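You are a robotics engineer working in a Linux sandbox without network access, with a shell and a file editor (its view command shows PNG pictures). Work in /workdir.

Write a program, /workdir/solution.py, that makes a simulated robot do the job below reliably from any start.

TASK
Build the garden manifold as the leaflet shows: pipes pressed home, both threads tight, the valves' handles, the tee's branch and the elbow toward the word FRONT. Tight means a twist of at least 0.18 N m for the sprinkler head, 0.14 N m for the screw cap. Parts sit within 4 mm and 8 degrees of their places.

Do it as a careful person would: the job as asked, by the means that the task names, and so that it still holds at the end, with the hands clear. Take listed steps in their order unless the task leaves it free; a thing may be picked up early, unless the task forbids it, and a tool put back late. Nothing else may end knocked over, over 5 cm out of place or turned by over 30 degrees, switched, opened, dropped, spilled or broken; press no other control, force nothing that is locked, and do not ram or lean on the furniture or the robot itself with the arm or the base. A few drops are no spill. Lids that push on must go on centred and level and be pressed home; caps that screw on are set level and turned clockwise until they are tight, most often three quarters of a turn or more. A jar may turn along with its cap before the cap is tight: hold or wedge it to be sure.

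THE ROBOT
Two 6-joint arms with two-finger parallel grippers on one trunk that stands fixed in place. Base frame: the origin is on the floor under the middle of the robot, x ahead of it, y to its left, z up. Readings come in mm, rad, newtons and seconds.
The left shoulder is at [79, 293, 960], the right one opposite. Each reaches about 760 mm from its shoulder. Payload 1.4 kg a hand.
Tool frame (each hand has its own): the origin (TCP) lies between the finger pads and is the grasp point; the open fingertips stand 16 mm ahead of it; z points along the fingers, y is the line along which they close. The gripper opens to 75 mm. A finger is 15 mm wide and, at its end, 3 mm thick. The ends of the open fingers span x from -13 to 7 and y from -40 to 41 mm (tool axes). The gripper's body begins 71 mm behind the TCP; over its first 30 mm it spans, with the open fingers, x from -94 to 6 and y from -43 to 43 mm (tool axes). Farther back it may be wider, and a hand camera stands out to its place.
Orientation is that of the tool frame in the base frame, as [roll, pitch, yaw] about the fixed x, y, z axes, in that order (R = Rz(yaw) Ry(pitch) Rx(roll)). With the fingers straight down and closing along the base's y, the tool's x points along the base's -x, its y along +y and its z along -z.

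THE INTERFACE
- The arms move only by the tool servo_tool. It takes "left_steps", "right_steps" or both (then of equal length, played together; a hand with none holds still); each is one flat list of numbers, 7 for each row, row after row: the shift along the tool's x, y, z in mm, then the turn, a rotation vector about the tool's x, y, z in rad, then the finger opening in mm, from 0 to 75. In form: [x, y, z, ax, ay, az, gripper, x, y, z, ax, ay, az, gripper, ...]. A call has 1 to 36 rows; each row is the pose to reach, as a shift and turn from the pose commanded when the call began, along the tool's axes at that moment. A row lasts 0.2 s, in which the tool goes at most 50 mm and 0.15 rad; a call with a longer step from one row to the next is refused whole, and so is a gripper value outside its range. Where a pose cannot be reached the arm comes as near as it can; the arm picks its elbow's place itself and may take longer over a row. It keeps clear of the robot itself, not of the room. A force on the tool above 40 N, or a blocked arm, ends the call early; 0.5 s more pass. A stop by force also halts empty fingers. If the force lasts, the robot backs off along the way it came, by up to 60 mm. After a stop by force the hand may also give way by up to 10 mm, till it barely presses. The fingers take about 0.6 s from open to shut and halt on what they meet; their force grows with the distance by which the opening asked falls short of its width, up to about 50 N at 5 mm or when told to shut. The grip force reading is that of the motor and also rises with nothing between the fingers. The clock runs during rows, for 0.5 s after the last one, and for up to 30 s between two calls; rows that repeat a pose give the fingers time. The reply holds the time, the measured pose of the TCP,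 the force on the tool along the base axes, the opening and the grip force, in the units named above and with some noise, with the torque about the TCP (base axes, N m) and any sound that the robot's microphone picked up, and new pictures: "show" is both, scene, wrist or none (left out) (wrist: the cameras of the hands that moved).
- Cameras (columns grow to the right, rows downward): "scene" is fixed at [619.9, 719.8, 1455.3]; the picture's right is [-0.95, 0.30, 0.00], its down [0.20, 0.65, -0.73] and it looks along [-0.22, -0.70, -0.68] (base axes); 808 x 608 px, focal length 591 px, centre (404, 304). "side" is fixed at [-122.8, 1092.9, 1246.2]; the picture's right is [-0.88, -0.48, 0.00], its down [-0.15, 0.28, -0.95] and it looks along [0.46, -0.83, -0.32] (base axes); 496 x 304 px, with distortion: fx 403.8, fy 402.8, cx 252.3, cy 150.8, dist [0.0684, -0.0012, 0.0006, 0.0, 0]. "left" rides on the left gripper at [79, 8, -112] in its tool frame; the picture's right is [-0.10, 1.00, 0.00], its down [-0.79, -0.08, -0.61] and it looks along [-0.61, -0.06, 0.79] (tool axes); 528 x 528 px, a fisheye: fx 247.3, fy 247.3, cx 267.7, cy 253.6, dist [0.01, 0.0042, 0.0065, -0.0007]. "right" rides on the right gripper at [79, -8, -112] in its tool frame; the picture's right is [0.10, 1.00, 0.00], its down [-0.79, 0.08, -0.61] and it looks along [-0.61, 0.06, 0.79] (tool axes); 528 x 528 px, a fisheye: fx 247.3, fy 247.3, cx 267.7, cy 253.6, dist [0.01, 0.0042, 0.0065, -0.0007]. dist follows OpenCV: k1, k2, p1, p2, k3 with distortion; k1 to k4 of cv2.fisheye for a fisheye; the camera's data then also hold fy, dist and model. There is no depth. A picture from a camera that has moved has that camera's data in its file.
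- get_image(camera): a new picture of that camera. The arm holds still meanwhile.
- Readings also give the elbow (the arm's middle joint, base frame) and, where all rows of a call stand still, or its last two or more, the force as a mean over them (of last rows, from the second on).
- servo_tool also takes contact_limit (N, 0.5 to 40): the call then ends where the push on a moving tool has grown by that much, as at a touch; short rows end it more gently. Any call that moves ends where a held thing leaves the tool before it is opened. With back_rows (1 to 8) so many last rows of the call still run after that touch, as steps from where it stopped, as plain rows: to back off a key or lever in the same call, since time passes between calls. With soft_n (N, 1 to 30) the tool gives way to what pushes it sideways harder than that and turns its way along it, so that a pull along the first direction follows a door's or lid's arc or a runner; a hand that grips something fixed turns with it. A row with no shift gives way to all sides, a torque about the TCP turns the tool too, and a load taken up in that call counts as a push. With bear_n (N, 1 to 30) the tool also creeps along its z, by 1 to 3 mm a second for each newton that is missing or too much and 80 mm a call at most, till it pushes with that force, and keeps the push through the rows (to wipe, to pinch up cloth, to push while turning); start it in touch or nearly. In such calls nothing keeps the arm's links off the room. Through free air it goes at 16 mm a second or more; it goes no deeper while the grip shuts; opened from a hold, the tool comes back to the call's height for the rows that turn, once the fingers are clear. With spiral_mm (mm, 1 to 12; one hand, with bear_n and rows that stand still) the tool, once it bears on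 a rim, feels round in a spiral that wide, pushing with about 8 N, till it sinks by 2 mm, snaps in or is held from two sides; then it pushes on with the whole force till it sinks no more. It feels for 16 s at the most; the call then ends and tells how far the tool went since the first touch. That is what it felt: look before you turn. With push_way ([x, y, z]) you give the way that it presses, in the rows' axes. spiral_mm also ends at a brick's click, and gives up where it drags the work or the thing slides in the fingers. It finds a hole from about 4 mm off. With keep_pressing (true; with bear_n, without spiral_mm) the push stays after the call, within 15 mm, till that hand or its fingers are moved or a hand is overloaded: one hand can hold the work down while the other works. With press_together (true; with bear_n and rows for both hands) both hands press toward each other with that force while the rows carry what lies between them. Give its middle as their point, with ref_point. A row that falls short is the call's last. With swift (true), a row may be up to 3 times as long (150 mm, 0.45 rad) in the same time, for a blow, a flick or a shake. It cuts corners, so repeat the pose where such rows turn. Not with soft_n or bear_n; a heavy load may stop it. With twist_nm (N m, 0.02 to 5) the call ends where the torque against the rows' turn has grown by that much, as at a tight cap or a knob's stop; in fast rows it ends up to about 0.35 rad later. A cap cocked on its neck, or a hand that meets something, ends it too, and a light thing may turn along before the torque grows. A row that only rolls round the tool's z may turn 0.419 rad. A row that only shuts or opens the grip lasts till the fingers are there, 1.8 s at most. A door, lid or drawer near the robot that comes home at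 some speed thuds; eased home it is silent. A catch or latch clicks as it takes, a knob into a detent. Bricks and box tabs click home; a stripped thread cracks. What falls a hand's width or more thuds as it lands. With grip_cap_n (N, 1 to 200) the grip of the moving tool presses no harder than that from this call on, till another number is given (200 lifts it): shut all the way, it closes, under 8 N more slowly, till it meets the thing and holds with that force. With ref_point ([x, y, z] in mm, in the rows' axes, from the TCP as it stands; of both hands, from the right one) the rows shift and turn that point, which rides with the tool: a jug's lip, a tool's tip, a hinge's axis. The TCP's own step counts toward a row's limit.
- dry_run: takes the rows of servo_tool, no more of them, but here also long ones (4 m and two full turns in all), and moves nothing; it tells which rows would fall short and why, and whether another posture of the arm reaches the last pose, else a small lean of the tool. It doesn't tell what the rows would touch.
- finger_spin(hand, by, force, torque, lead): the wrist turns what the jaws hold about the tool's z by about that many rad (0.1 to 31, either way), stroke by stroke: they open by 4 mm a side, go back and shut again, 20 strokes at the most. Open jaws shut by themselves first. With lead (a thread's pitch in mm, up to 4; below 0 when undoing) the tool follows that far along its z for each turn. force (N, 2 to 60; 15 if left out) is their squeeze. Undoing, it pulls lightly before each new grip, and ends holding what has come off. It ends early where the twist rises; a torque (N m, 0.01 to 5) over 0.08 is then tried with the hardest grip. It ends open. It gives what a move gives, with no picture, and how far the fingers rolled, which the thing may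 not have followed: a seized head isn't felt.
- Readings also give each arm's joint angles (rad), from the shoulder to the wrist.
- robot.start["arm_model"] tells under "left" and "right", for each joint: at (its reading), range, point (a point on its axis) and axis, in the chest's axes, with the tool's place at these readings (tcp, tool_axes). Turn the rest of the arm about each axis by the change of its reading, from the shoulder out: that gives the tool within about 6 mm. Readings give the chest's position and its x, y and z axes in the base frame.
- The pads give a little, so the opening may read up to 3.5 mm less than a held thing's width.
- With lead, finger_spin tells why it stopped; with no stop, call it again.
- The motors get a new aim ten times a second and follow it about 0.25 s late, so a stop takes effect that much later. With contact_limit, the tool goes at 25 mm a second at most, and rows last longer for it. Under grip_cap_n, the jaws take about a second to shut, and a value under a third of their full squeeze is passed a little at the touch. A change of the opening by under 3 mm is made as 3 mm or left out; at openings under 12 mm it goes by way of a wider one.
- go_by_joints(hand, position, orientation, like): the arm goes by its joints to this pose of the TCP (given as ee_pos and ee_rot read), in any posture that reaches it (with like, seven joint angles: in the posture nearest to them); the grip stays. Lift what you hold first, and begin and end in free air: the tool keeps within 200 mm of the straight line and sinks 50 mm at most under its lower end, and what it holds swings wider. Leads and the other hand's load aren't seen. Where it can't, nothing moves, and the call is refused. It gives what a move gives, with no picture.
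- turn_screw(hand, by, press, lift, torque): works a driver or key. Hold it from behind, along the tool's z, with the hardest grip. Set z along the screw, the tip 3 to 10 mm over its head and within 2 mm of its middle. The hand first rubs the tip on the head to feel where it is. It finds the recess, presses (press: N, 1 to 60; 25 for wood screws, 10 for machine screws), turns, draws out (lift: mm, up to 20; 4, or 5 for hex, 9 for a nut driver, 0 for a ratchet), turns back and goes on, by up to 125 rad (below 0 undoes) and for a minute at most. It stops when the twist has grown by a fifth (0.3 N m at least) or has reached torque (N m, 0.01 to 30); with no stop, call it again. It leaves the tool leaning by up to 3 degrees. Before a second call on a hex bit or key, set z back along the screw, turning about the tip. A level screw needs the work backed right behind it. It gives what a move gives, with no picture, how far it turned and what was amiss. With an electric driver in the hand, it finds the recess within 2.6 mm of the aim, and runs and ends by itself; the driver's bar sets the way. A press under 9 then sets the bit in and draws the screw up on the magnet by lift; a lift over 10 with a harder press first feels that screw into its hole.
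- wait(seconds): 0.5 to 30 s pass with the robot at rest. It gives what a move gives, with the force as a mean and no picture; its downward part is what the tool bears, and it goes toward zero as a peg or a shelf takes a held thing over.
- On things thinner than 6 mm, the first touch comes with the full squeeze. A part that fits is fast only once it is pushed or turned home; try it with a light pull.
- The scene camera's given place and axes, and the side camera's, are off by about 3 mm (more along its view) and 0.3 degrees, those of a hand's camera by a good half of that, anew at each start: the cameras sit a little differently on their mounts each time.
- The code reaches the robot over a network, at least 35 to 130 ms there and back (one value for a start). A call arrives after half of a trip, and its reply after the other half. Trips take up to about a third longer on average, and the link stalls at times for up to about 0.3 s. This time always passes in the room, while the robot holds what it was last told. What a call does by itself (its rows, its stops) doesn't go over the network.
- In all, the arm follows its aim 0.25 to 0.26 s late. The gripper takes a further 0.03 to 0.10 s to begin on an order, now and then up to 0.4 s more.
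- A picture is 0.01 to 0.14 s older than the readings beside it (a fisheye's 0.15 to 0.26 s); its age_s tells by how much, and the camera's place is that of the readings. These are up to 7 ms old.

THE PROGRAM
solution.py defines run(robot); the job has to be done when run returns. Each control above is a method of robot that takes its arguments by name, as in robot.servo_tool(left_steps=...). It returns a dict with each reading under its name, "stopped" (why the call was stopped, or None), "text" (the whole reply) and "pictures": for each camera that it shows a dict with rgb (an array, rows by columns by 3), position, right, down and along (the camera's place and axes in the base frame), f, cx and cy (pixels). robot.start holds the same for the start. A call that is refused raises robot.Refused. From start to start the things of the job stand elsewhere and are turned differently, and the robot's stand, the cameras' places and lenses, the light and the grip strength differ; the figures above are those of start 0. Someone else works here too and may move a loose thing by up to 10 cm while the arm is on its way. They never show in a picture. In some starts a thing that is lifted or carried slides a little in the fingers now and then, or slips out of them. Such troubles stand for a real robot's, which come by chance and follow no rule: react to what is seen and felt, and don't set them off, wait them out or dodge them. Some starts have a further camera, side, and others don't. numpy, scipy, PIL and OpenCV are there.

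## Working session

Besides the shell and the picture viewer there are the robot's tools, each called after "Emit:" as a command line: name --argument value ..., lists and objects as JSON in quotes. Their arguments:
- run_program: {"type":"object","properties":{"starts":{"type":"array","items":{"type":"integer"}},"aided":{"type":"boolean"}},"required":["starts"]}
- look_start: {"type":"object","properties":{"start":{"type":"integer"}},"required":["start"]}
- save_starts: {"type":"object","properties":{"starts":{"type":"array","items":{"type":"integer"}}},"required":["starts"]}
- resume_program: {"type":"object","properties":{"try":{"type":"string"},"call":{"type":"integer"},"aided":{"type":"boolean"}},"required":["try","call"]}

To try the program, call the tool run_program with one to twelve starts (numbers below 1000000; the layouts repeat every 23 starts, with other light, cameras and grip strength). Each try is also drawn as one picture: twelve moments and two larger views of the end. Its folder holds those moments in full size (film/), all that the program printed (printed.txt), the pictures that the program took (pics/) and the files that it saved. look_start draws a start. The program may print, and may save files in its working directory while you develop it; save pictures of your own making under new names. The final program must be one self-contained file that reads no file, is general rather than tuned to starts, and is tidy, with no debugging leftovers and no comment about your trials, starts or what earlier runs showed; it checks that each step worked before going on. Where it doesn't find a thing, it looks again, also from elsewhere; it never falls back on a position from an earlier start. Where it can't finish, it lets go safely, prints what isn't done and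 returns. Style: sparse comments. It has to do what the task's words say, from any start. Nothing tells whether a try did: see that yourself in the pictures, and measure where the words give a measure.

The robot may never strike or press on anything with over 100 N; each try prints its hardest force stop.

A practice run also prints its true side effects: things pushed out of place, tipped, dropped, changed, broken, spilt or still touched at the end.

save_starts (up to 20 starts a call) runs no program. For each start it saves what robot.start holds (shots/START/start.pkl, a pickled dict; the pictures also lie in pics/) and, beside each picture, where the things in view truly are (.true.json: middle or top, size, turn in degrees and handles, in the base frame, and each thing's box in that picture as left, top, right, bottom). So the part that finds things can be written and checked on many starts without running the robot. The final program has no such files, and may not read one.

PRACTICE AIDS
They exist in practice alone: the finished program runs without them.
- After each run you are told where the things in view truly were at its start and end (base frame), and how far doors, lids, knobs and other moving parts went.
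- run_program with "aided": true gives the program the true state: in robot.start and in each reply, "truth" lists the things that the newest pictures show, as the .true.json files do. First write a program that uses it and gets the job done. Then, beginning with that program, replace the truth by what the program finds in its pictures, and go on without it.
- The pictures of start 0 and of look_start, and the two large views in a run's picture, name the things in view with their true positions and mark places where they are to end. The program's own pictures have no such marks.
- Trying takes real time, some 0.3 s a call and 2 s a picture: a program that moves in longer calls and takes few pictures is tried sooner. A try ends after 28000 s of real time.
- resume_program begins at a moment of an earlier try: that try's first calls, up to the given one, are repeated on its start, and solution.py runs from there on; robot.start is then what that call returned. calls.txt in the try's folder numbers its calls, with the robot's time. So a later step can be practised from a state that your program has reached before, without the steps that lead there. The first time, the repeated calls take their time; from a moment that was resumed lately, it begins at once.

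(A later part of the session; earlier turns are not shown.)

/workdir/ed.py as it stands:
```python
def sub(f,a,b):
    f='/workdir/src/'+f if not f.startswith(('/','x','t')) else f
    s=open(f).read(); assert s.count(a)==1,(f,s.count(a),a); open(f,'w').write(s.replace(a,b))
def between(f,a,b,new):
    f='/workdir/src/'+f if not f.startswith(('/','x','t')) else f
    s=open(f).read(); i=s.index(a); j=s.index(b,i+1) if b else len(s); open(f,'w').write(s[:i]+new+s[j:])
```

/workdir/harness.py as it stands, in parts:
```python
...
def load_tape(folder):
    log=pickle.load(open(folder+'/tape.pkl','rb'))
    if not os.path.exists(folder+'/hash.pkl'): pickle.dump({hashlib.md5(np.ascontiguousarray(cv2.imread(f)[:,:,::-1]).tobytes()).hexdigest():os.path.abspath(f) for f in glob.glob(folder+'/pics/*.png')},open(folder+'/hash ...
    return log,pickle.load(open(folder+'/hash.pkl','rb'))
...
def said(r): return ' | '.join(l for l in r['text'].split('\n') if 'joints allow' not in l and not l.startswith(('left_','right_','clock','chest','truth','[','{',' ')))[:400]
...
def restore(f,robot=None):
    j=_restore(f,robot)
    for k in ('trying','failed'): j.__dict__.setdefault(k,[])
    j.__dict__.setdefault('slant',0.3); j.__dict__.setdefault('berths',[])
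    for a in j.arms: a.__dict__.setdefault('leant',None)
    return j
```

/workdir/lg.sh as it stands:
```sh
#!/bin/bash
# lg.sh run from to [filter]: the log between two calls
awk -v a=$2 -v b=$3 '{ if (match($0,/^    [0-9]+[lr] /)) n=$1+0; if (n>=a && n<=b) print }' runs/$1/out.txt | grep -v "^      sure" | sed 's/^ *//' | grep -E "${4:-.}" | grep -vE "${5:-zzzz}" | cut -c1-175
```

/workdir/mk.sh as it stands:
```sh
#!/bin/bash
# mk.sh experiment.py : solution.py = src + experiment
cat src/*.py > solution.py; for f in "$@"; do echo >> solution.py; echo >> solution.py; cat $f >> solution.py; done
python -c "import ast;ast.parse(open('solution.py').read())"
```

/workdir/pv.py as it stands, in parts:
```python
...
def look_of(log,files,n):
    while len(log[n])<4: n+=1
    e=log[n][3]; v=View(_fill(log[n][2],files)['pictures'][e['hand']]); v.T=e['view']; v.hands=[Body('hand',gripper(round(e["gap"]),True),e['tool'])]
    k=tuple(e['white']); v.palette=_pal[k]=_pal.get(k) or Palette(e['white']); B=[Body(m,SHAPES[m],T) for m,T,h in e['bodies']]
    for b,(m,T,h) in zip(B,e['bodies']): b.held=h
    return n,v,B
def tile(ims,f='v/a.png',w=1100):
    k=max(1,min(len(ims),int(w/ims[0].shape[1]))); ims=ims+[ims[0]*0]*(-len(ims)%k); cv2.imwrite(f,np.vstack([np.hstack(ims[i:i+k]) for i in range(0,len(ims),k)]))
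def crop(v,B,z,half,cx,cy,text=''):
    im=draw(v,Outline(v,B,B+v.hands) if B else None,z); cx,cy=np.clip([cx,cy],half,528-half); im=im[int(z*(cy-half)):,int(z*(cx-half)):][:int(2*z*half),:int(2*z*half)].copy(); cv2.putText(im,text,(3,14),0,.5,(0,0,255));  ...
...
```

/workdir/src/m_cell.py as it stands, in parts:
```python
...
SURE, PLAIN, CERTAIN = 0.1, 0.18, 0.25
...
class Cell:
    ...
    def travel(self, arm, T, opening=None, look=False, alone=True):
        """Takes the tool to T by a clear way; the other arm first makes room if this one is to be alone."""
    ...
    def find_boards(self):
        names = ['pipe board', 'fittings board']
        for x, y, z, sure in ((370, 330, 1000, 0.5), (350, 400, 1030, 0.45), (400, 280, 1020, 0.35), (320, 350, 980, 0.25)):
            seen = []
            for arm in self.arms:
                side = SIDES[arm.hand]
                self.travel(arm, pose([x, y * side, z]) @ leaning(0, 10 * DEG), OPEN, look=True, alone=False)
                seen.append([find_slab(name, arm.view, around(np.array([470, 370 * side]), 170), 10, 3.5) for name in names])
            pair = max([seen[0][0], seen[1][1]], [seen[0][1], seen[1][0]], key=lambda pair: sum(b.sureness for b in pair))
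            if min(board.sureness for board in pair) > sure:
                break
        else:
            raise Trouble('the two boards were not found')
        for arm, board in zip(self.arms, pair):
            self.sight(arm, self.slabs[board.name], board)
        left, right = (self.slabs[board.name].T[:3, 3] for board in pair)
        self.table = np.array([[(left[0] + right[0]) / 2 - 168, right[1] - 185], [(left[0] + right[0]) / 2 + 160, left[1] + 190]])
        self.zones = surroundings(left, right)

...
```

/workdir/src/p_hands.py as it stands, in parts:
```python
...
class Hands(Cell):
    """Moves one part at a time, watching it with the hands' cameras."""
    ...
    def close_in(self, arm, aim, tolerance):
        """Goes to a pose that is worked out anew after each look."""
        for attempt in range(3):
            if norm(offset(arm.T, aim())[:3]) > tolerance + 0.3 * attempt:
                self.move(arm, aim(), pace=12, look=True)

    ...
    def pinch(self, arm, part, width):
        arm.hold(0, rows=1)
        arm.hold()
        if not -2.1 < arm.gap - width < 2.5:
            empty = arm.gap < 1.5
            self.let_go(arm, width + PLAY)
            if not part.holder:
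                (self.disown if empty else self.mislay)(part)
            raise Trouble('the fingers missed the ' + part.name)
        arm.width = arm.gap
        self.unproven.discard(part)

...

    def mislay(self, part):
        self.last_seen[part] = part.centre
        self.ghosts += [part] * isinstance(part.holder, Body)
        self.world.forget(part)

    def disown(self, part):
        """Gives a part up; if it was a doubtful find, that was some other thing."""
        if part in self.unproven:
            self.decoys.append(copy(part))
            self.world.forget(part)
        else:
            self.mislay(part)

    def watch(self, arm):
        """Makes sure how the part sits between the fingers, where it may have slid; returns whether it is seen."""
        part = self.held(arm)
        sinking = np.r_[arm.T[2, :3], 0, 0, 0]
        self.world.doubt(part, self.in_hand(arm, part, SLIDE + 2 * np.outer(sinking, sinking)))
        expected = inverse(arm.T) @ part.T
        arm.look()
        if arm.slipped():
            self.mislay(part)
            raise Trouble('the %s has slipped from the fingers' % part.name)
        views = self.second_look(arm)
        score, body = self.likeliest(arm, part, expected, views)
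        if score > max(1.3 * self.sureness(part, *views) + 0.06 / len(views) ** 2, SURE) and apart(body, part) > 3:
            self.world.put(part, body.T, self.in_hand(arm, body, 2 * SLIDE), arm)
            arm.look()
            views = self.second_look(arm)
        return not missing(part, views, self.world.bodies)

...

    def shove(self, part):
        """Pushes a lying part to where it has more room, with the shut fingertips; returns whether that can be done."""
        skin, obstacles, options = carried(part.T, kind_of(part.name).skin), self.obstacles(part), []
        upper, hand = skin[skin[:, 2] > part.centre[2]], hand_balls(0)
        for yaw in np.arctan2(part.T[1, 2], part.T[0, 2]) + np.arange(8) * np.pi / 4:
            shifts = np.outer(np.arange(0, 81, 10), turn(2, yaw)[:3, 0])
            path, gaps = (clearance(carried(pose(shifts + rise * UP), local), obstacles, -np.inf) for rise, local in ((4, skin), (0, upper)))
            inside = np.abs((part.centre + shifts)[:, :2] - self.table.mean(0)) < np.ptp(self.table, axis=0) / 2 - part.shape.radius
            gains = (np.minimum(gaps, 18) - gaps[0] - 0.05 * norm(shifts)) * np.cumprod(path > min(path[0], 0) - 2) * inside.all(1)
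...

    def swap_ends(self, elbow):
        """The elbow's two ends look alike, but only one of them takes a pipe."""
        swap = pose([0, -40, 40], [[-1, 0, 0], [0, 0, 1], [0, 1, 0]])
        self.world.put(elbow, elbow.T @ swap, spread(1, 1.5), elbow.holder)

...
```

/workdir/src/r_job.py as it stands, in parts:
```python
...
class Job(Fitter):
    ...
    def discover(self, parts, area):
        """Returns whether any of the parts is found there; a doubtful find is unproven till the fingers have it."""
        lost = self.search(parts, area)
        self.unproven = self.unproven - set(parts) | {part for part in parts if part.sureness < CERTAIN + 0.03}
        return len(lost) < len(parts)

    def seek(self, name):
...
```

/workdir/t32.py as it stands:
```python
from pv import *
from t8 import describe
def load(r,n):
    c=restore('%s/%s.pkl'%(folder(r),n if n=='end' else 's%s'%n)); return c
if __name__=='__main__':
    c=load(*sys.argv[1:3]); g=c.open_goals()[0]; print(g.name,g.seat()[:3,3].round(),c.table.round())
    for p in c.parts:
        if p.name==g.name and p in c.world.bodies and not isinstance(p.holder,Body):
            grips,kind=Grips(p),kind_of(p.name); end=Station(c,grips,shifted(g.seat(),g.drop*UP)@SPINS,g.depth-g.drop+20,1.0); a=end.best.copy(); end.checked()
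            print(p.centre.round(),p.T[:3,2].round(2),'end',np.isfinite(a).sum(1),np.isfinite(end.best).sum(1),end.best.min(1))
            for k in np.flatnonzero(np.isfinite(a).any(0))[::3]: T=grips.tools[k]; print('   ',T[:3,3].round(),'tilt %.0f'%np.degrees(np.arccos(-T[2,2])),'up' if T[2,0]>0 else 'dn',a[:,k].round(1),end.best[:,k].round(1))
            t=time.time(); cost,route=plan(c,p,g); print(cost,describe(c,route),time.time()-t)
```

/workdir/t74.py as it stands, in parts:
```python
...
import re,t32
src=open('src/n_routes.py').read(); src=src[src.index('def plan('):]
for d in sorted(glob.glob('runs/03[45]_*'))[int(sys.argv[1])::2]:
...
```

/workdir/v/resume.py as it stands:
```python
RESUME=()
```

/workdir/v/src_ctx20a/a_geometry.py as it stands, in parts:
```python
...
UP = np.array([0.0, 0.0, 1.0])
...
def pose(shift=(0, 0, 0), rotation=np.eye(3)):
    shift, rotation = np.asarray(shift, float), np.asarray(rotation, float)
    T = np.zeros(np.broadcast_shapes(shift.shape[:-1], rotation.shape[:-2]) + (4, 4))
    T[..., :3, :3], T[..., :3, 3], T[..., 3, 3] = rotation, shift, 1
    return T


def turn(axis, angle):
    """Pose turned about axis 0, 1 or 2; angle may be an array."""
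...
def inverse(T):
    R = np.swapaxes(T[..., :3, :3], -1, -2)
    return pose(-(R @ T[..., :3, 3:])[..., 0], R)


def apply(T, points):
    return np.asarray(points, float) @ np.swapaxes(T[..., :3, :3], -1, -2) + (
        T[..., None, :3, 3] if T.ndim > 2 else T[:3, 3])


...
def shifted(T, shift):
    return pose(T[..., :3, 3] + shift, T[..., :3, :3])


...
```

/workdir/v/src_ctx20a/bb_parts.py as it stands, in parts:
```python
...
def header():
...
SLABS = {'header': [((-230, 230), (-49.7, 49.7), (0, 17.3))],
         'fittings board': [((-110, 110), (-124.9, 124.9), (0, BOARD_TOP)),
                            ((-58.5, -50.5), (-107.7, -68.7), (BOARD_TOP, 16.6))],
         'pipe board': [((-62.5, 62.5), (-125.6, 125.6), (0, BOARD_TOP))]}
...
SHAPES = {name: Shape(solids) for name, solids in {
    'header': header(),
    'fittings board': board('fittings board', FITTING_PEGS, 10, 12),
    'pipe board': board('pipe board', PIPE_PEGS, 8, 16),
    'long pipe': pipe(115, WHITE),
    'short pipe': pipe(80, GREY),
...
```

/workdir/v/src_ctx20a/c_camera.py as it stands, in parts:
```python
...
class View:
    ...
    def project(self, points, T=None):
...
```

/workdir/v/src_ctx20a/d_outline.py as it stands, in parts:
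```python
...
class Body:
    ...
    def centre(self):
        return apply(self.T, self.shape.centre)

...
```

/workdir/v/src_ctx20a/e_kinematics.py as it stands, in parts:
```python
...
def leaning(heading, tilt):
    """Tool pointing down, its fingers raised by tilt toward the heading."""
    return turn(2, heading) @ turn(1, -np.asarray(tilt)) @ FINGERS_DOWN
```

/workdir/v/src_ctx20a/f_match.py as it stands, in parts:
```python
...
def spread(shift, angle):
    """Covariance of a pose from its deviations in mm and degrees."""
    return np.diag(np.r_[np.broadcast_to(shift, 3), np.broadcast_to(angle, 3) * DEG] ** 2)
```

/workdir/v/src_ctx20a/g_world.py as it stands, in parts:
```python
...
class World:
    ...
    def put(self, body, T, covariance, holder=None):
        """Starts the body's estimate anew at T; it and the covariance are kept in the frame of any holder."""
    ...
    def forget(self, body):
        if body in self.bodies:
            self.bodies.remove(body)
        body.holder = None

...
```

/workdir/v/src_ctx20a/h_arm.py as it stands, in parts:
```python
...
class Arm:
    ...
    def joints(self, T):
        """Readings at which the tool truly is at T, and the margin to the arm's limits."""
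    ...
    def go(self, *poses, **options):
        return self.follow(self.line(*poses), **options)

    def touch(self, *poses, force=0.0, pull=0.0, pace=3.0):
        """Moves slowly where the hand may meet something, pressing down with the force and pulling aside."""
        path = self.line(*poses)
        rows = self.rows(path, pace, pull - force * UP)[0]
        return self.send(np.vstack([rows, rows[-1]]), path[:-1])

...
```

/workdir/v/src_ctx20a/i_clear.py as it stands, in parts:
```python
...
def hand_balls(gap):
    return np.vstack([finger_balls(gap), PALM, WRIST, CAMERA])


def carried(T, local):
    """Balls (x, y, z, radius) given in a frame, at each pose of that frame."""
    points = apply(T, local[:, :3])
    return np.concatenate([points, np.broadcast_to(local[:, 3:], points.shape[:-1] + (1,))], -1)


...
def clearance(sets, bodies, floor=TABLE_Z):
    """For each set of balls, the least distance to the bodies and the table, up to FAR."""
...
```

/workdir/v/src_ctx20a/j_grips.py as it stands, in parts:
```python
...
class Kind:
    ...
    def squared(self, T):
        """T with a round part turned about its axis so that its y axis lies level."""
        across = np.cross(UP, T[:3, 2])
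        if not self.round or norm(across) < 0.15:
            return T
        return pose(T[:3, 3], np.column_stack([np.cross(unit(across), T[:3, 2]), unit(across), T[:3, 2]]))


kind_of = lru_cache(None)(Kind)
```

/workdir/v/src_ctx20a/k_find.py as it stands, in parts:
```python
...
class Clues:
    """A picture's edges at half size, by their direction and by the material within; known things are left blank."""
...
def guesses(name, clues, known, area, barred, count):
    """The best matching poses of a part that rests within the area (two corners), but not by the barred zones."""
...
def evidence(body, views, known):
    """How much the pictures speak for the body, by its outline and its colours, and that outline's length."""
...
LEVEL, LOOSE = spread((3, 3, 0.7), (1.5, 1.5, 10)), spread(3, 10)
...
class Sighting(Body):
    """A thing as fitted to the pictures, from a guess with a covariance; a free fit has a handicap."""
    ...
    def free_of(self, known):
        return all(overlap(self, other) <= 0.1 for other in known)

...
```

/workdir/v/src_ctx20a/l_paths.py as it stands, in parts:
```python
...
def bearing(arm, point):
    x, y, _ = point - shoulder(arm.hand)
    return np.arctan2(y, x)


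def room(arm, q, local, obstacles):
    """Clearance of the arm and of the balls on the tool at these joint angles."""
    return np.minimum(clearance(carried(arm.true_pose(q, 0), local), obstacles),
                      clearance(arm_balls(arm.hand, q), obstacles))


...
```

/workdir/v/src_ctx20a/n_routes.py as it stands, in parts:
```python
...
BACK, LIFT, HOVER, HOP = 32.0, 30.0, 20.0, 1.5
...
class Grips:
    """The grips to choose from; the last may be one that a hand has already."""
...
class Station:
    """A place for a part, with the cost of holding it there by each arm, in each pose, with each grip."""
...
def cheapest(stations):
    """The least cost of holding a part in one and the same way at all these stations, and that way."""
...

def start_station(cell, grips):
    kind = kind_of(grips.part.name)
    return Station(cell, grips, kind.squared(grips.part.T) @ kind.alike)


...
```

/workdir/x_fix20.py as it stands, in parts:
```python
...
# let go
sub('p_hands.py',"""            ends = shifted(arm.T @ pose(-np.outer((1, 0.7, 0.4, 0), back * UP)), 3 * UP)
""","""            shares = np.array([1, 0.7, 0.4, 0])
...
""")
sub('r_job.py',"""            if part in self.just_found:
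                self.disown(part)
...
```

```bash
cd /workdir && cat > x_fix21.py <<'EOF'
from ed import *
sub('p_hands.py',"empty = arm.gap < 1.5","empty = arm.gap < 1.5 and part.name != 'washer'")
between('p_hands.py',"    def mislay(self, part):","    def watch(self, arm):",'''    def mislay(self, part):
        if part not in self.unproven:
            self.last_seen[part] = part.centre
        self.ghosts += [part] * isinstance(part.holder, Body)
        self.world.forget(part)

    def disown(self, part):
        """Gives a part up; if it was a doubtful find, that was some other thing."""
        self.decoys += [copy(part)] * (part in self.unproven)
        self.mislay(part)

''')
sub('r_job.py',"""            if part in self.unproven:
                self.disown(part)
""","""            # a doubtful find is passed over, till it is clear that there is no better one
            if part in self.unproven and 0 < goal.troubles < 5:
                self.disown(part)
""")
sub('r_job.py',"""        self.unproven = self.unproven - set(parts) | {part for part in parts if part.sureness < CERTAIN + 0.03}
        return len(lost) < len(parts)
""","""        found = set(parts) - set(lost)
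        self.unproven = (self.unproven - found) | {part for part in found if part.sureness < CERTAIN + 0.03}
        return bool(found)
""")
EOF
python x_fix21.py; sed -i "s/j.__dict__.setdefault('slant',0.3);/j.__dict__.setdefault('slant',0.3); j.__dict__.setdefault('unproven',set());/" harness.py; cat trace.py | cut -c1-330; ./lg.sh 037_start210 905 965 ">|find|TROUB" | cut -c1-160 | tail -22
```

```text
import sys
NAMES={'manifold header':'header','threaded adaptor':'adaptor','rubber washer':'washer','blue-handled stop valve':'blue valve','red-handled stop valve':'red valve','banded tee':'tee','spout elbow':'elbow'}
TR={'goal':None,'job':None,'tape':None,'part':None,'depth':0}
def _f(v,n=1): return '('+' '.join('%.*f'%(n,x) for x in v)+')'
def _truth(name,near=None):
    T=[t for t in TR['tape'].last.get('truth') or [] if NAMES.get(t['name'],t['name'])==name]
    if not T: return ''
    t=min(T,key=lambda t:norm(np.array(t['centre'])-near))
    return ' T%s t%s y%s'%(_f(np.array(t['centre'])-near),t['tilt'],t['yaw'])
def _wrap(cls,name,show=None):
    f=getattr(cls,name)
    def g(self,*a,**k):
        print('%s>%s #%d t=%.0f'%(' '*TR['depth'],name,TR['tape'].n,TR['tape'].last['clock']),show(self,*a,**k) if show else ''); TR['depth']+=1
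        try: return f(self,*a,**k)
        except Trouble as e:
            if not hasattr(e,'told'): print('!!TROUBLE',name,TR['tape'].n,e); e.told=1
            raise
        finally: TR['depth']-=1
    setattr(cls,name,g)
def _ti(self,*a): Exception.__init__(self,*a); print('  (raised: %s)'%a[0]) if not isinstance(self,NoWay) else None
Trouble.__init__=_ti
def _set(key,v): TR[key]=v; return ''
def _how(c,part,st,side,k,g):
    T=st.poses[k]@st.grips.tools[g]; TR['part']=part
    return '%s %s at%s axis%s tilt%d reach%d grip%s cost%.1f play%d'%(part.name,'LR'[side],_f(st.poses[k][:3,3],0),_f(st.poses[k][:3,2]),np.degrees(np.arccos(-T[2,2])),norm(T[:2,3]-shoulder(c.arms[side].hand)[:2]),_f(st.grips.tools[g][:3,3],0),st.cost[side,k,g],st.play[side,k,g])
_wrap(Job,'install',lambda s,g:_set('goal',g)+_set('job',s)+'== '+g.name)
_wrap(Job,'grab',_how); _wrap(Job,'set_down',_how)
for _n in ('find_boards','find_header','enter','hook_on','press_home','screw_tight','seat_washer','regain','recover','seek','leave','regrip','withdraw','inspect','put_away','draw_header'):
    if hasattr(Job,_n): _wrap(Job,_n)
def _sw(c,goal,st,worth,sweep):
    TR['part']=goal.part
    return 'worth %.1f steps %d '%(worth,sweep[3])+_how(c,goal.part,st,*sweep[:3]) if sweep else ''
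_wrap(Job,'tighten',_sw)
_wrap(Job,'reach_for',lambda s,arm,part,grip,o:(_set('part',part)+'hold %s tilt%d'%(arm.hand,np.degrees(np.arccos(-(part.T@grip)[2,2]))) if part.name=='adaptor' and part.holder else ''))
_ff=Job.find_fitted
def _ff2(self,goal,views):
    r=_ff(self,goal,views); p=goal.part; t,l=evidence(p,views,[b for b in self.world.bodies if b is not p]); print('   fitted',p.name,r,'sure %d'%(100*t/(l+40)),'miss',_f(goal.miss(p)),'askew %.1f'%np.degrees(goal.askew(p)),_truth(p.name,p.centre),'|',_truth('header',self.header.centre)); return r
Job.find_fitted=_ff2
_search=Job.search
def _s(self,parts,area):
    t=time.process_time(); print('>search',TR['tape'].n,[p.name for p in parts],np.array(area).round().tolist()); r=_search(self,parts,area)
    print('  searched %.0fs'%(time.process_time()-t),TR['tape'].n,'missing',[p.name for p in r],'; '.join('%s%s%s'%(p.name[:5],_f(p.centre,0),'' if p.T[2,2]>.99 else _f(p.T[:3,2])) for p in parts if p not in r)); return r
Job.search=_s
_find=find
def find(*a):
    r=_find(*a); print('   find',' '.join('%s%s%d'%(b.name[:5],_f(b.centre[:2],0),100*b.sureness) for b in r)); return r
_lk=Job.likeliest
def _lk2(self,arm,part,e,views):
    s,b=_lk(self,arm,part,e,views); now=_sure(self,part,*views)
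    if s>now and apart(b,part)>3: print('   likeliest %.2f vs %.2f (%d) apart %.0f'%(s,now,len(views),apart(b,part)),_truth(part.name,part.centre),'->',_truth(part.name,b.centre))
    return s,b
Job.likeliest=_lk2
_sure=Job.sureness
def _su(self,b,*v):
    r=_sure(self,b,*v); print('      sure %s %d (%d)'%(b.name,100*r,len(v))); return r
_sb=Job.stand_by
def _sb2(self,arm,part,*b):
    t=time.process_time(); _sb(self,arm,part,*b); o=self.other(arm)
    print('   standby %.1fs'%(time.process_time()-t),'dist %.0f angle %.0f'%(norm(o.camera()[:3,3]-part.centre),np.degrees(angle_between(o.camera()[:3,3]-part.centre,arm.camera()[:3,3]-part.centre))) if self.watcher else 'NONE')
Job.stand_by=_sb2
_go=Arm.go
def _go2(self,*p,**k): TR['aim']=p[-1]; return _go(self,*p,**k)
Arm.go=_go2
Job.sureness=_su
_send=Arm.send
def _sd(self,commands,passed=(),opening=None,look=False,**o):
    r=_send(self,commands,passed,opening,look,**o); tape=TR['tape']; fr=sys._getframe(1); names=[]
    while fr and len(names)<2:
        if fr.f_code.co_name not in ('follow','go','move','hold','g','_sd','look','send'): names.append(fr.f_code.co_name+(str(fr.f_locals['force']) if fr.f_code.co_name=='pulse' else ''))
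        fr=fr.f_back
    s='    %d%s %s g%.1f F%s Tz%.2f'%(tape.n,self.hand[0],'<'.join(names),self.gap,_f(self.force,0),self.torque[2]); p,g=TR['part'],TR['goal']
    if p is not None and g and p in self.world.bodies:
        m=g.miss(p)
        if norm(m)<60: s+=' miss'+_f(m)+' lean%.1f'%np.degrees(angle_between(p.T[:3,2],UP))+(' askew%.1f'%np.degrees(g.askew(p)) if HOLDS[p.name][0]==1 else '')
        if isinstance(p.holder,Arm) and look: s+=' hand'+_f(apply(inverse(p.holder.T),p.centre))
        if look: s+=' s%d'%(100*self.support.get(p,(0,0))[0])+_truth(p.name,p.centre)
        if look and norm(m)<60: s+=' |%d'%(100*self.support.get(g.parent,(0,0))[0])+_truth('header',g.header.centre)
    if TR.get('aim') is not None and names[0] in ('let_go','tighten'): s+=' land'+_f((self.T-TR['aim'])[:3,3],0)
    TR['aim']=None
    if tape.log[tape.n][2].get('heard'): s+=' HEARD %s'%tape.last['heard']
    if self.stopped: s+=' STOP '+str(self.stopped)[:110]
    print(s); return r
Arm.send=_sd
_obs=World.observe
def _ob(self,arm,view,*a,**k):
    r=_obs(self,arm,view,*a,**k); t=TR['tape']; t.log[t.n][3:]=[dict(hand=arm.hand,view=view.T,tool=arm.T,gap=arm.gap,white=arm.palette.white,bodies=[(b.name,b.T,b.holder is arm) for b in self.bodies])]; return r
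World.observe=_ob
def _snap(name):
    f=getattr(Job,name)
    def g(self,*a,**k): snapshot(self,'s%d.pkl'%TR['tape'].n); return f(self,*a,**k)
    setattr(Job,name,g)
for _n in ('advance','press_home','screw_tight','seat_washer'): _snap(_n)
if RESUME:
    def _init(self,robot):
        self.__dict__=restore('%s/s%d.pkl'%RESUME,robot).__dict__; TR['part']=next((p for p in self.parts if isinstance(p.holder,Arm)),None)
    Job.__init__=_init; Job.survey=lambda self:None
_inst=Job.install
def _i(self,goal):
    if TR['tape'].last['clock']>globals().get('CLOCK',3900): raise TapeEnd
    try: _inst(self,goal)
    except Trouble as e:
        if not globals().get('SKIP'): raise
        print('!!SKIPPED',goal.name,goal.outlet,e); TR.setdefault('skipped',[]).append(goal.name)
        self.goals=[g for g in self.goals if g.outlet!=goal.outlet or g.done]
        with suppress(Trouble): self.recover(goal)
Job.install=_i
_build=Job.build
def _b(self):
    goals=self.goals; self.goals=goals[:globals().get('UPTO',99)]
    try: _build(self)
    finally: self.goals=goals; snapshot(self,'end.pkl')
Job.build=_b
_run=run
def run(robot):
    if 'SPECIAL' in globals() and SPECIAL(robot): return
    robot=TR['tape']=Tape(robot,*RESUME[1:]); out=sys.stdout; sys.stdout=open('out.txt','w',buffering=1); t=time.process_time()
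    prof=None
    if any(os.getcwd().endswith(str(s)) for s in globals().get('PROFILE',())): import cProfile; prof=cProfile.Profile(time.process_time); prof.enable()
    try: _run(robot)
    except TapeEnd: pass
    except Exception: traceback.print_exc(file=sys.stdout); print('CRASH',file=out)
    if prof: prof.disable(); prof.dump_stats('prof.out')
    print('END calls',robot.n,'clock',robot.last['clock'],'cpu %.0f'%(time.process_time()-t),'rss',__import__('resource').getrusage(0).ru_maxrss//1000); sys.stdout=out; robot.save(); print('troubles',[(g.name,g.troubles) for g in TR['job'].goals if g.troubles] if TR['job'] else None,'skipped',TR.get('skipped'),'open',[g.name for
>inspect #920 t=2094 
>seek #923 t=2113 
>search 923 ['stub pipe'] [[305.0, 77.0], [575.0, 347.0]]
find stub (467 218)2
find stub (467 216)2
>search 930 ['stub pipe'] [[307.0, -546.0], [635.0, -186.0]]
find stub (321 -195)-10
find stub (446 -180)-2
find stub (475 -372)-1
find stub (467 -384)0
>search 942 ['stub pipe'] [[307.0, -186.0], [635.0, 175.0]]
find stub (455 18)-8
find stub (456 19)-8
>search 952 ['stub pipe'] [[307.0, 175.0], [635.0, 535.0]]
find stub (466 213)-5
find stub (467 213)-1
!!TROUBLE seek 960 the stub pipe was not found
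>recover #960 t=2323 
>find_header #961 t=2334 
>inspect #962 t=2340 
>seek #965 t=2358 
>search 965 ['stub pipe'] [[305.0, 77.0], [575.0, 347.0]]
```

```bash
cd /workdir && ls runs/037_start210 | grep -E "^s9" | tr '\n' ' '; ./lg.sh 037_start210 965 1005 ">|find|TROUB|searched" | cut -c1-160 | head; sed -i "s/'put_away','draw_header')/'put_away','draw_header','shove')/" trace.py; ./mk.sh harness.py v/resume.py trace.py; cat > t87.py <<'EOF'
from t32 import *
c=load('037_start210',1000)
d=c.decoys[0]; p=next(p for p in c.parts if p.name==d.name and p not in c.world.bodies); c.world.put(p,d.T,spread(1,1))
class Stop(Exception): pass
def hold(*a,**k): 
    f=sys._getframe(1).f_locals; print(len(f['options']),[(round(o[0],1),o[1].hand,o[2][1][:3,3].round(),o[2][-1][:3,3].round(),o[2][1][:3,2].round(2)) for o in sorted(f['options'],key=lambda o:-o[0])[:6]]); raise Stop
for a in c.arms: a.hold=hold
t=time.time()
try: print(Hands.shove(c,p))
except Stop: pass
print(time.time()-t,c.header.T[:3,3],c.header.T[:3,0],c.slabs['pipe board'].T[:3,3])
EOF
python t87.py
```

```text
s901.pkl s911.pkl s918.pkl s923.pkl s965.pkl s972.pkl s977.pkl s994.pkl >seek #965 t=2358 
>search 965 ['stub pipe'] [[305.0, 77.0], [575.0, 347.0]]
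find stub (478 254)47
find stub (479 254)42
searched 11s 972 missing [] stub (479 254 731)(1.0 -0.0 -0.0)
>recover #972 t=2393 
>find_header #973 t=2413 
>inspect #974 t=2418 
>seek #977 t=2437 
>search 977 ['stub pipe'] [[305.0, 77.0], [575.0, 347.0]]
False
0.09551644325256348 [513.54   9.55 719.78] [-0.05 -1.    0.  ] [475.14 336.43 719.91]
```

```bash
cd /workdir && cat > t88.py <<'EOF'
from t32 import *
c=load('037_start210',1000)
d=c.decoys[0]; part=p=next(p for p in c.parts if p.name==d.name and p not in c.world.bodies); c.world.put(p,d.T,spread(1,1))
skin, obstacles = carried(part.T, kind_of(part.name).skin), c.obstacles(part)
upper=skin[skin[:, 2] > part.centre[2]]
for yaw in np.arctan2(part.T[1, 2], part.T[0, 2]) + np.arange(8) * np.pi / 4:
    shifts = np.outer(np.arange(0, 81, 10), turn(2, yaw)[:3, 0])
    path, gaps = (clearance(carried(pose(shifts + rise * UP), local), obstacles, -np.inf) for rise, local in ((4, skin), (0, upper)))
    print(round(np.degrees(yaw)),path.round(),gaps.round())
print([(b.name,round(clearance(skin,[b],-np.inf),1)) for b in obstacles])
EOF
python t88.py; python pv.py 037_start210 924,925,926,927 2>&1 | tail -2; sed -n 1,60p pv.py | tail -25 | cut -c1-200
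```

```text
-2 [2. 2. 2. 2. 2. 2. 3. 3. 3.] [2. 2. 2. 2. 2. 2. 3. 3. 3.]
43 [ 2.  1. -1. -3. -3. -3. -3. -5. -3.] [ 2.  3.  3.  3.  3.  1.  0. -4. -2.]
88 [ 2. -0. -4. -4. -5. -4. -6. -4. -4.] [ 2.  3.  3.  3. -5. -2. -6.  2.  3.]
133 [ 2.  0. -3. -4. -4. -4. -4. -5. -4.] [ 2.  3.  2.  2. -0. -3. -3. -5. -4.]
178 [ 2.  2.  2.  2.  2.  1. -0. -1. -1.] [2. 2. 2. 2. 2. 2. 2. 1. 1.]
223 [ 2. -4. -7. -7. -5.  1.  8. 15. 22.] [ 2. -3. -4. -4. -4.  1.  8. 15. 22.]
268 [ 2. -6. -7. -7. -7. -7. -7. -7. -7.] [ 2. -4. -4. -4. -4. -4. -4. -4. -4.]
313 [ 2. -4. -7. -7. -7. -8. -8. -8. -8.] [ 2. -3. -4. -4. -4. -6. -6. -6. -6.]
[('pipe board', np.float64(5.0)), ('fittings board', np.float64(25.0)), ('hose tail', np.float64(25.0)), ('stop end', np.float64(25.0)), ('elbow', np.float64(25.0)), ('header', np.float64(2.3)), ('screw cap', np.float64(25.0)), ('adaptor', np.float64(25.0)), ('blue valve', np.float64(25.0)), ('red valve', np.float64(25.0)), ('tee', np.float64(25.0)), ('washer', np.float64(25.0)), ('sprinkler head', np.float64(25.0)), ('long pipe', np.float64(25.0)), ('long pipe', np.float64(25.0)), ('short pipe', np.float64(25.0)), ('short pipe', np.float64(25.0)), ('stub pipe', np.float64(25.0)), ('stub pipe', np.float64(25.0)), ('surroundings', np.float64(25.0)), ('surroundings', np.float64(25.0)), ('surroundings', np.float64(25.0)), ('surroundings', np.float64(25.0)), ('surroundings', np.float64(25.0))]
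# pv.py run call[,call..] [zoom half cx cy] : wrist pictures of these calls; O=0 leaves out the overlay
from dv2 import *
exec(open('/workdir/harness.py').read())
def folder(r): return glob.glob('/workdir/runs/'+r+'*')[0] if not os.path.exists('/workdir/runs/'+r) else '/workdir/runs/'+r
_pal={}
def look_of(log,files,n):
    while len(log[n])<4: n+=1
    e=log[n][3]; v=View(_fill(log[n][2],files)['pictures'][e['hand']]); v.T=e['view']; v.hands=[Body('hand',gripper(round(e["gap"]),True),e['tool'])]
    k=tuple(e['white']); v.palette=_pal[k]=_pal.get(k) or Palette(e['white']); B=[Body(m,SHAPES[m],T) for m,T,h in e['bodies']]
    for b,(m,T,h) in zip(B,e['bodies']): b.held=h
    return n,v,B
def tile(ims,f='v/a.png',w=1100):
    k=max(1,min(len(ims),int(w/ims[0].shape[1]))); ims=ims+[ims[0]*0]*(-len(ims)%k); cv2.imwrite(f,np.vstack([np.hstack(ims[i:i+k]) for i in range(0,len(ims),k)]))
def crop(v,B,z,half,cx,cy,text=''):
    im=draw(v,Outline(v,B,B+v.hands) if B else None,z); cx,cy=np.clip([cx,cy],half,528-half); im=im[int(z*(cy-half)):,int(z*(cx-half)):][:int(2*z*half),:int(2*z*half)].copy(); cv2.putText(im,text,(3,1
if __name__=='__main__':
    log,files=load_tape(folder(sys.argv[1])); z,half,cx,cy=[float(x) for x in (sys.argv[3:]+['2','80','267','220'][len(sys.argv)-3:])]; ims=[]
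    for n in map(int,sys.argv[2].split(',')):
        n,v,B=look_of(log,files,n); ims.append(crop(v,B*(os.environ.get('O')!='0'),z,half,cx,cy,str(n)))
    tile(ims)
```

```bash
cd /workdir && cat > x_fix22.py <<'EOF'
from ed import *
between('p_hands.py',"    def shove(self, part):","    def swap_ends(self, elbow):",'''    def shoves(self, part):
        """Ways to push a lying part toward more room: the gain, and the fingertips' track on the top below."""
        skin, obstacles = carried(part.T, kind_of(part.name).skin), self.obstacles(part)
        upper, lengths = skin[skin[:, 2] > part.centre[2]], np.arange(0, 91, 10)
        for way in turn(2, np.arctan2(part.T[1, 2], part.T[0, 2]) + np.arange(8) * np.pi / 4)[:, :3, 0]:
            shifts = np.outer(lengths, way)
            gaps = clearance(carried(pose(shifts + 4 * UP), skin), obstacles, -np.inf)
            crowding = np.exp(-clearance(carried(pose(shifts), upper)[:, :, None], obstacles, -np.inf) / 8).mean(1)
            inside = np.abs((part.centre + shifts)[:, :2] - self.table.mean(0)) < np.ptp(self.table, axis=0) / 2 - part.shape.radius
            gains = (1 - crowding / crowding[0] - lengths / 500) * np.cumprod(gaps > min(gaps[0], 0) - 2) * inside.all(1)
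            if gains.max() > 0.1:
                track = ((skin[:, :3] - part.centre) @ way).min() + np.linspace(-14, lengths[gains.argmax()] - 4, 7)
                yield gains.max(), np.r_[part.centre[:2], skin[:, 2].min()] + np.outer(track, way)

    def shove(self, part):
        """Pushes it with the shut fingertips; returns whether that could be done."""
        hand, options = hand_balls(0), []
        for (gain, track), arm, swing, tilt, height in product(self.shoves(part), self.arms, np.arange(-1.5, 1.6, 0.5),
                                                               (-0.2, 0.1, 0.4), (5, 12)):
            T = pose(track + height * UP) @ leaning(bearing(arm, track[0]) + swing, tilt) @ pose(-16 * UP)
            T = np.vstack([[T[0] @ pose(-BACK * UP)], T])
            q, margin = arm.joints(T)
            if margin.min() > 0.08 and clearance(carried(T[:2], hand), [part]).min() > 3:
                gap = room(arm, q, hand, self.obstacles(part)).min()
                options += [(gain + 0.1 * min(gap, 5) - 0.01 * height, arm, T)] * int(gap > 1.5)
        if not options or part.T[2, 2] > 0.99:
            return False
        _, arm, T = max(options, key=lambda option: option[0])
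        local = inverse(part.T) @ T
        arm.hold(0, rows=1)
        self.travel(arm, T[0], look=True)
        self.close_in(arm, lambda: part.T @ local[1], 1.5)
        arm.touch(part.T @ local[-1], pace=5)
        arm.go(part.T @ local[-2] @ pose(-BACK * UP), pace=10)
        return True

''')
EOF
python x_fix22.py; ./mk.sh harness.py v/resume.py trace.py; python t87.py; O=0 python pv.py 037_start210 924,925,926,927,928,929 0.7 264 264 264
```

```text
8 [(np.float64(0.6), 'left', array([448., 231., 747.]), array([470., 251., 747.]), array([-0.05, -0.39, -0.92])), (np.float64(0.5), 'left', array([448., 231., 740.]), array([470., 251., 740.]), array([-0.05, -0.39, -0.92])), (np.float64(0.5), 'left', array([448., 228., 748.]), array([470., 248., 748.]), array([-0.05, -0.19, -0.98])), (np.float64(0.5), 'left', array([449., 227., 748.]), array([471., 247., 748.]), array([-0.14, -0.14, -0.98])), (np.float64(0.4), 'left', array([518., 254., 747.]), array([458., 255., 747.]), array([ 0.39, -0.04, -0.92])), (np.float64(0.4), 'left', array([442., 228., 747.]), array([464., 249., 747.]), array([ 0.3 , -0.25, -0.92]))]
1.0580925941467285 [513.54   9.55 719.78] [-0.05 -1.    0.  ] [475.14 336.43 719.91]
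```

View /workdir/v/a.png

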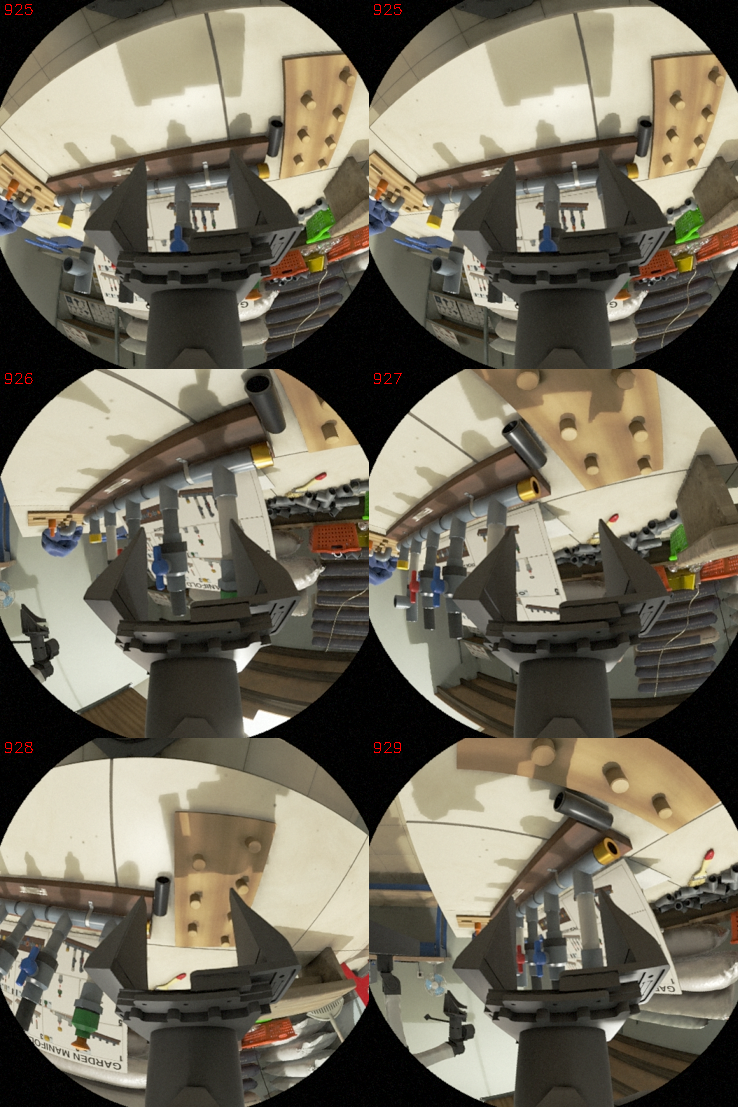

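```bash
cd /workdir && python - <<'EOF'
from ed import *
sub('p_hands.py',"pose(shifts + 4 * UP), skin)","pose(shifts + 2.5 * UP), skin)")
sub('p_hands.py',"np.cumprod(gaps > min(gaps[0], 0) - 2)","np.cumprod(gaps > min(gaps[0], 1) - 1 - 0.05 * lengths)")
EOF
./mk.sh harness.py v/resume.py trace.py; python t87.py; cat > t89.py <<'EOF'
from t32 import *
d='runs/037_start210'; c=load('037_start210',923)
log,files=load_tape(d); V=[look_of(log,files,k) for k in (925,926,927)]
views=[v for _,v,_ in V]; known=V[-1][2]; area=np.array([[305.0, 77.0], [575.0, 347.0]])
print([ (b.name,b.T[:3,3].round()) for b in known if b.name in SLABS])
clues=[Clues(v,known) for v in views]
for G in guesses('stub pipe',clues,known,area,c.zones,12):
    for fr in ((LEVEL,0),(LOOSE,0.04)):
        b=Sighting('stub pipe',G,clues,known,*fr); print(apply(G,b.shape.centre).round(),b.centre.round(),b.T[:3,2].round(2),round(b.worth),round(b.sureness,2),b.free_of(known),end=' | ')
    print()
from pv import *
T=load('037_start210',1000).decoys[0].T; b=Body('stub pipe',SHAPES['stub pipe'],T); print([evidence(b,[v],known) for v in views])
tile([crop(v,known+[b],2,100,*v.project(b.centre[None])[0]) for v in views],w=1300)
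EOF
python t89.py
```

```text
10 [(np.float64(0.6), 'left', array([448., 231., 747.]), array([462., 244., 747.]), array([-0.05, -0.39, -0.92])), (np.float64(0.6), 'left', array([445., 230., 747.]), array([459., 244., 747.]), array([ 0.14, -0.36, -0.92])), (np.float64(0.6), 'left', array([442., 228., 747.]), array([457., 242., 747.]), array([ 0.3 , -0.25, -0.92])), (np.float64(0.6), 'left', array([448., 228., 748.]), array([462., 241., 748.]), array([-0.05, -0.19, -0.98])), (np.float64(0.5), 'left', array([448., 231., 740.]), array([462., 244., 740.]), array([-0.05, -0.39, -0.92])), (np.float64(0.5), 'left', array([445., 230., 740.]), array([459., 244., 740.]), array([ 0.14, -0.36, -0.92]))]
0.6150836944580078 [513.54   9.55 719.78] [-0.05 -1.    0.  ] [475.14 336.43 719.91]
[('pipe board', array([475., 337., 720.])), ('fittings board', array([ 460., -361.,  720.])), ('header', array([514.,  10., 720.]))]
[479. 254. 731.] [479. 255. 731.] [ 1.   -0.03 -0.02] 316 0.45 True | [479. 254. 731.] [479. 255. 731.] [ 1.   -0.03 -0.02] 287 0.44 True | 
[479. 185. 748.] [479. 187. 747.] [-0.07 -1.    0.01] -127 -0.2 True | [479. 185. 748.] [481. 185. 746.] [-0.08 -1.    0.02] -155 -0.2 True | 
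[479. 221. 748.] [479. 224. 748.] [ 0.02 -1.    0.01] -102 -0.16 True | [479. 221. 748.] [481. 222. 746.] [-0.04 -1.    0.06] -146 -0.15 True | 
[515. 209. 748.] [513. 208. 747.] [ 0.35  0.94 -0.01] -12 -0.03 False | [515. 209. 748.] [515. 208. 744.] [ 0.39  0.89 -0.26] 11 0.08 False | 
[509. 104. 748.] [509. 103. 748.] [ 0.22  0.98 -0.02] 12 0.03 False | [509. 104. 748.] [509. 103. 746.] [ 0.22  0.97 -0.12] 9 0.06 False | 
[467. 215. 731.] [467. 213. 730.] [ 0.11  0.99 -0.04] 38 0.05 True | [467. 215. 731.] [471. 213. 728.] [0.01 1.   0.02] -10 0.02 False | 
[515. 173. 748.] [512. 173. 748.] [0.2  0.98 0.  ] 28 0.09 False | [515. 173. 748.] [513. 172. 747.] [ 0.21  0.98 -0.01] 16 0.09 False | 
[473.  92. 748.] [473.  93. 748.] [-0.02 -1.   -0.  ] -118 -0.22 True | [473.  92. 748.] [474.  92. 747.] [-0.08 -1.    0.04] -141 -0.23 True | 
[512. 137. 748.] [508. 139. 748.] [-0.06 -1.    0.01] 13 0.03 False | [512. 137. 748.] [509. 139. 746.] [-0.17 -0.98  0.1 ] 5 0.05 False | 
[515. 119. 748.] [514. 121. 748.] [ 0.25 -0.97  0.  ] 4 0.02 False | [515. 119. 748.] [513. 119. 747.] [ 0.16 -0.99 -0.04] -1 0.03 False | 
[473. 119. 748.] [474. 118. 748.] [-0.03  1.    0.01] -107 -0.2 True | [473. 119. 748.] [475. 118. 747.] [-0.08  0.99  0.07] -141 -0.2 True | 
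[515.  80. 748.] [518.  80. 748.] [ 0.04  1.   -0.  ] 4 0.05 False | [515.  80. 748.] [516.  79. 751.] [ 0.1   0.99 -0.05] 14 0.14 False | 
[(np.float64(44.247233238636774), np.float64(102.85709819274264)), (np.float64(174.18540199096648), np.float64(329.4581160454388)), (np.float64(93.10985264364606), np.float64(239.7488203056499))]
```

View /workdir/v/a.png

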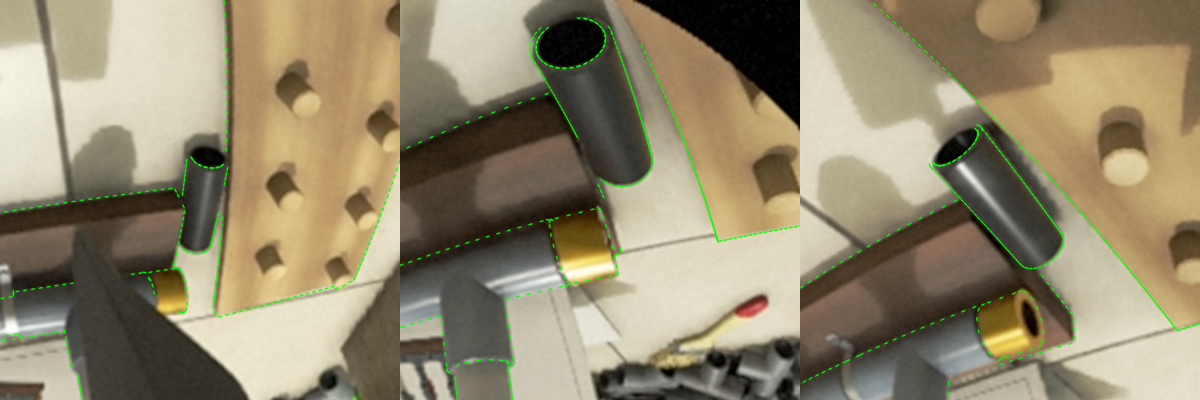

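```bash
cd /workdir && python - <<'EOF'
from ed import *
sub('p_hands.py',"""                yield gains.max(), np.r_""","""                there = Body(part.name, part.shape, shifted(part.T, shifts[gains.argmax()]))
                takeable = np.isfinite(cheapest([start_station(self, Grips(part), there.T)])[0])
                print(way.round(2),gains.round(2),takeable)
                yield gains.max() + takeable, np.r_""")
sub('n_routes.py',"""def start_station(cell, grips):
    kind = kind_of(grips.part.name)
    return Station(cell, grips, kind.squared(grips.part.T) @ kind.alike)""","""def start_station(cell, grips, shift=np.zeros(3)):
    kind = kind_of(grips.part.name)
    return Station(cell, grips, shifted(kind.squared(grips.part.T), shift) @ kind.alike)""")
sub('p_hands.py',"""                there = Body(part.name, part.shape, shifted(part.T, shifts[gains.argmax()]))
""","")
sub('p_hands.py',"Grips(part), there.T)","Grips(part), shifts[gains.argmax()])")
EOF
./mk.sh harness.py v/resume.py trace.py; python t87.py
```

```text
[0.73 0.69 0.  ] [ 0.    0.23  0.    0.   -0.   -0.   -0.   -0.   -0.   -0.  ] False
[-1.    0.03  0.  ] [0.   0.08 0.15 0.24 0.31 0.33 0.28 0.21 0.15 0.08] False
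10 [(np.float64(0.6), 'left', array([448., 231., 747.]), array([462., 244., 747.]), array([-0.05, -0.39, -0.92])), (np.float64(0.6), 'left', array([445., 230., 747.]), array([459., 244., 747.]), array([ 0.14, -0.36, -0.92])), (np.float64(0.6), 'left', array([442., 228., 747.]), array([457., 242., 747.]), array([ 0.3 , -0.25, -0.92])), (np.float64(0.6), 'left', array([448., 228., 748.]), array([462., 241., 748.]), array([-0.05, -0.19, -0.98])), (np.float64(0.5), 'left', array([448., 231., 740.]), array([462., 244., 740.]), array([-0.05, -0.39, -0.92])), (np.float64(0.5), 'left', array([445., 230., 740.]), array([459., 244., 740.]), array([ 0.14, -0.36, -0.92]))]
8.465098857879639 [513.54   9.55 719.78] [-0.05 -1.    0.  ] [475.14 336.43 719.91]
```

```bash
cd /workdir && grep -c "raised: no way to bring" runs/0{29,34,35,37}_*/out.txt | grep -v ":0"; for f in runs/0{29,34,35,37}_*/out.txt; do n=$(grep -cE "left the tool|has slipped" $f); [ $n -gt 0 ] && echo $f drops $n $(grep -h "raised: no way to bring" $f | sort | uniq -c) $(grep SKIPPED $f | cut -c1-70); done
```

```text
runs/034_start162/out.txt:2
runs/034_start173/out.txt:1
runs/035_start188/out.txt:5
runs/035_start192/out.txt:2
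runs/035_start196/out.txt:2
runs/035_start197/out.txt:4
runs/035_start203/out.txt:1
runs/037_start210/out.txt:4
runs/037_start212/out.txt:3
runs/037_start223/out.txt:2
runs/029_start103/out.txt drops 1 !!SKIPPED red valve 2 no way to bring the red valve to its place !!SKIPPED washer 0 the washer has not come along
runs/029_start110/out.txt drops 1
runs/029_start114/out.txt drops 2 !!SKIPPED sprinkler head 0 no clear way for the left arm !!SKIPPED elbow 2 no way to take hold of the elbow
runs/029_start92/out.txt drops 1 !!SKIPPED washer 0 no way to bring the washer to its place !!SKIPPED elbow 2 no way to bring the elbow to its place
runs/029_start97/out.txt drops 1 !!SKIPPED washer 0 the washer has not come along
runs/034_start162/out.txt drops 2 2 (raised: no way to bring the washer to its place) !!SKIPPED washer 0 the washer was not found
runs/034_start164/out.txt drops 1 !!SKIPPED washer 0 the washer was not found
runs/034_start172/out.txt drops 1 !!SKIPPED tee 3 the tee was not found
runs/034_start173/out.txt drops 1 1 (raised: no way to bring the stop end to its place)
runs/034_start177/out.txt drops 2
runs/035_start184/out.txt drops 1
runs/035_start191/out.txt drops 1 !!SKIPPED red valve 2 no way to take hold of the red valve
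runs/037_start210/out.txt drops 1 4 (raised: no way to bring the stub pipe to its place) !!SKIPPED stub pipe 3 the stub pipe was not found
runs/037_start214/out.txt drops 2
runs/037_start215/out.txt drops 1 !!SKIPPED elbow 2 the elbow was not found
runs/037_start223/out.txt drops 1 2 (raised: no way to bring the elbow to its place) !!SKIPPED elbow 2 the elbow was not found
```

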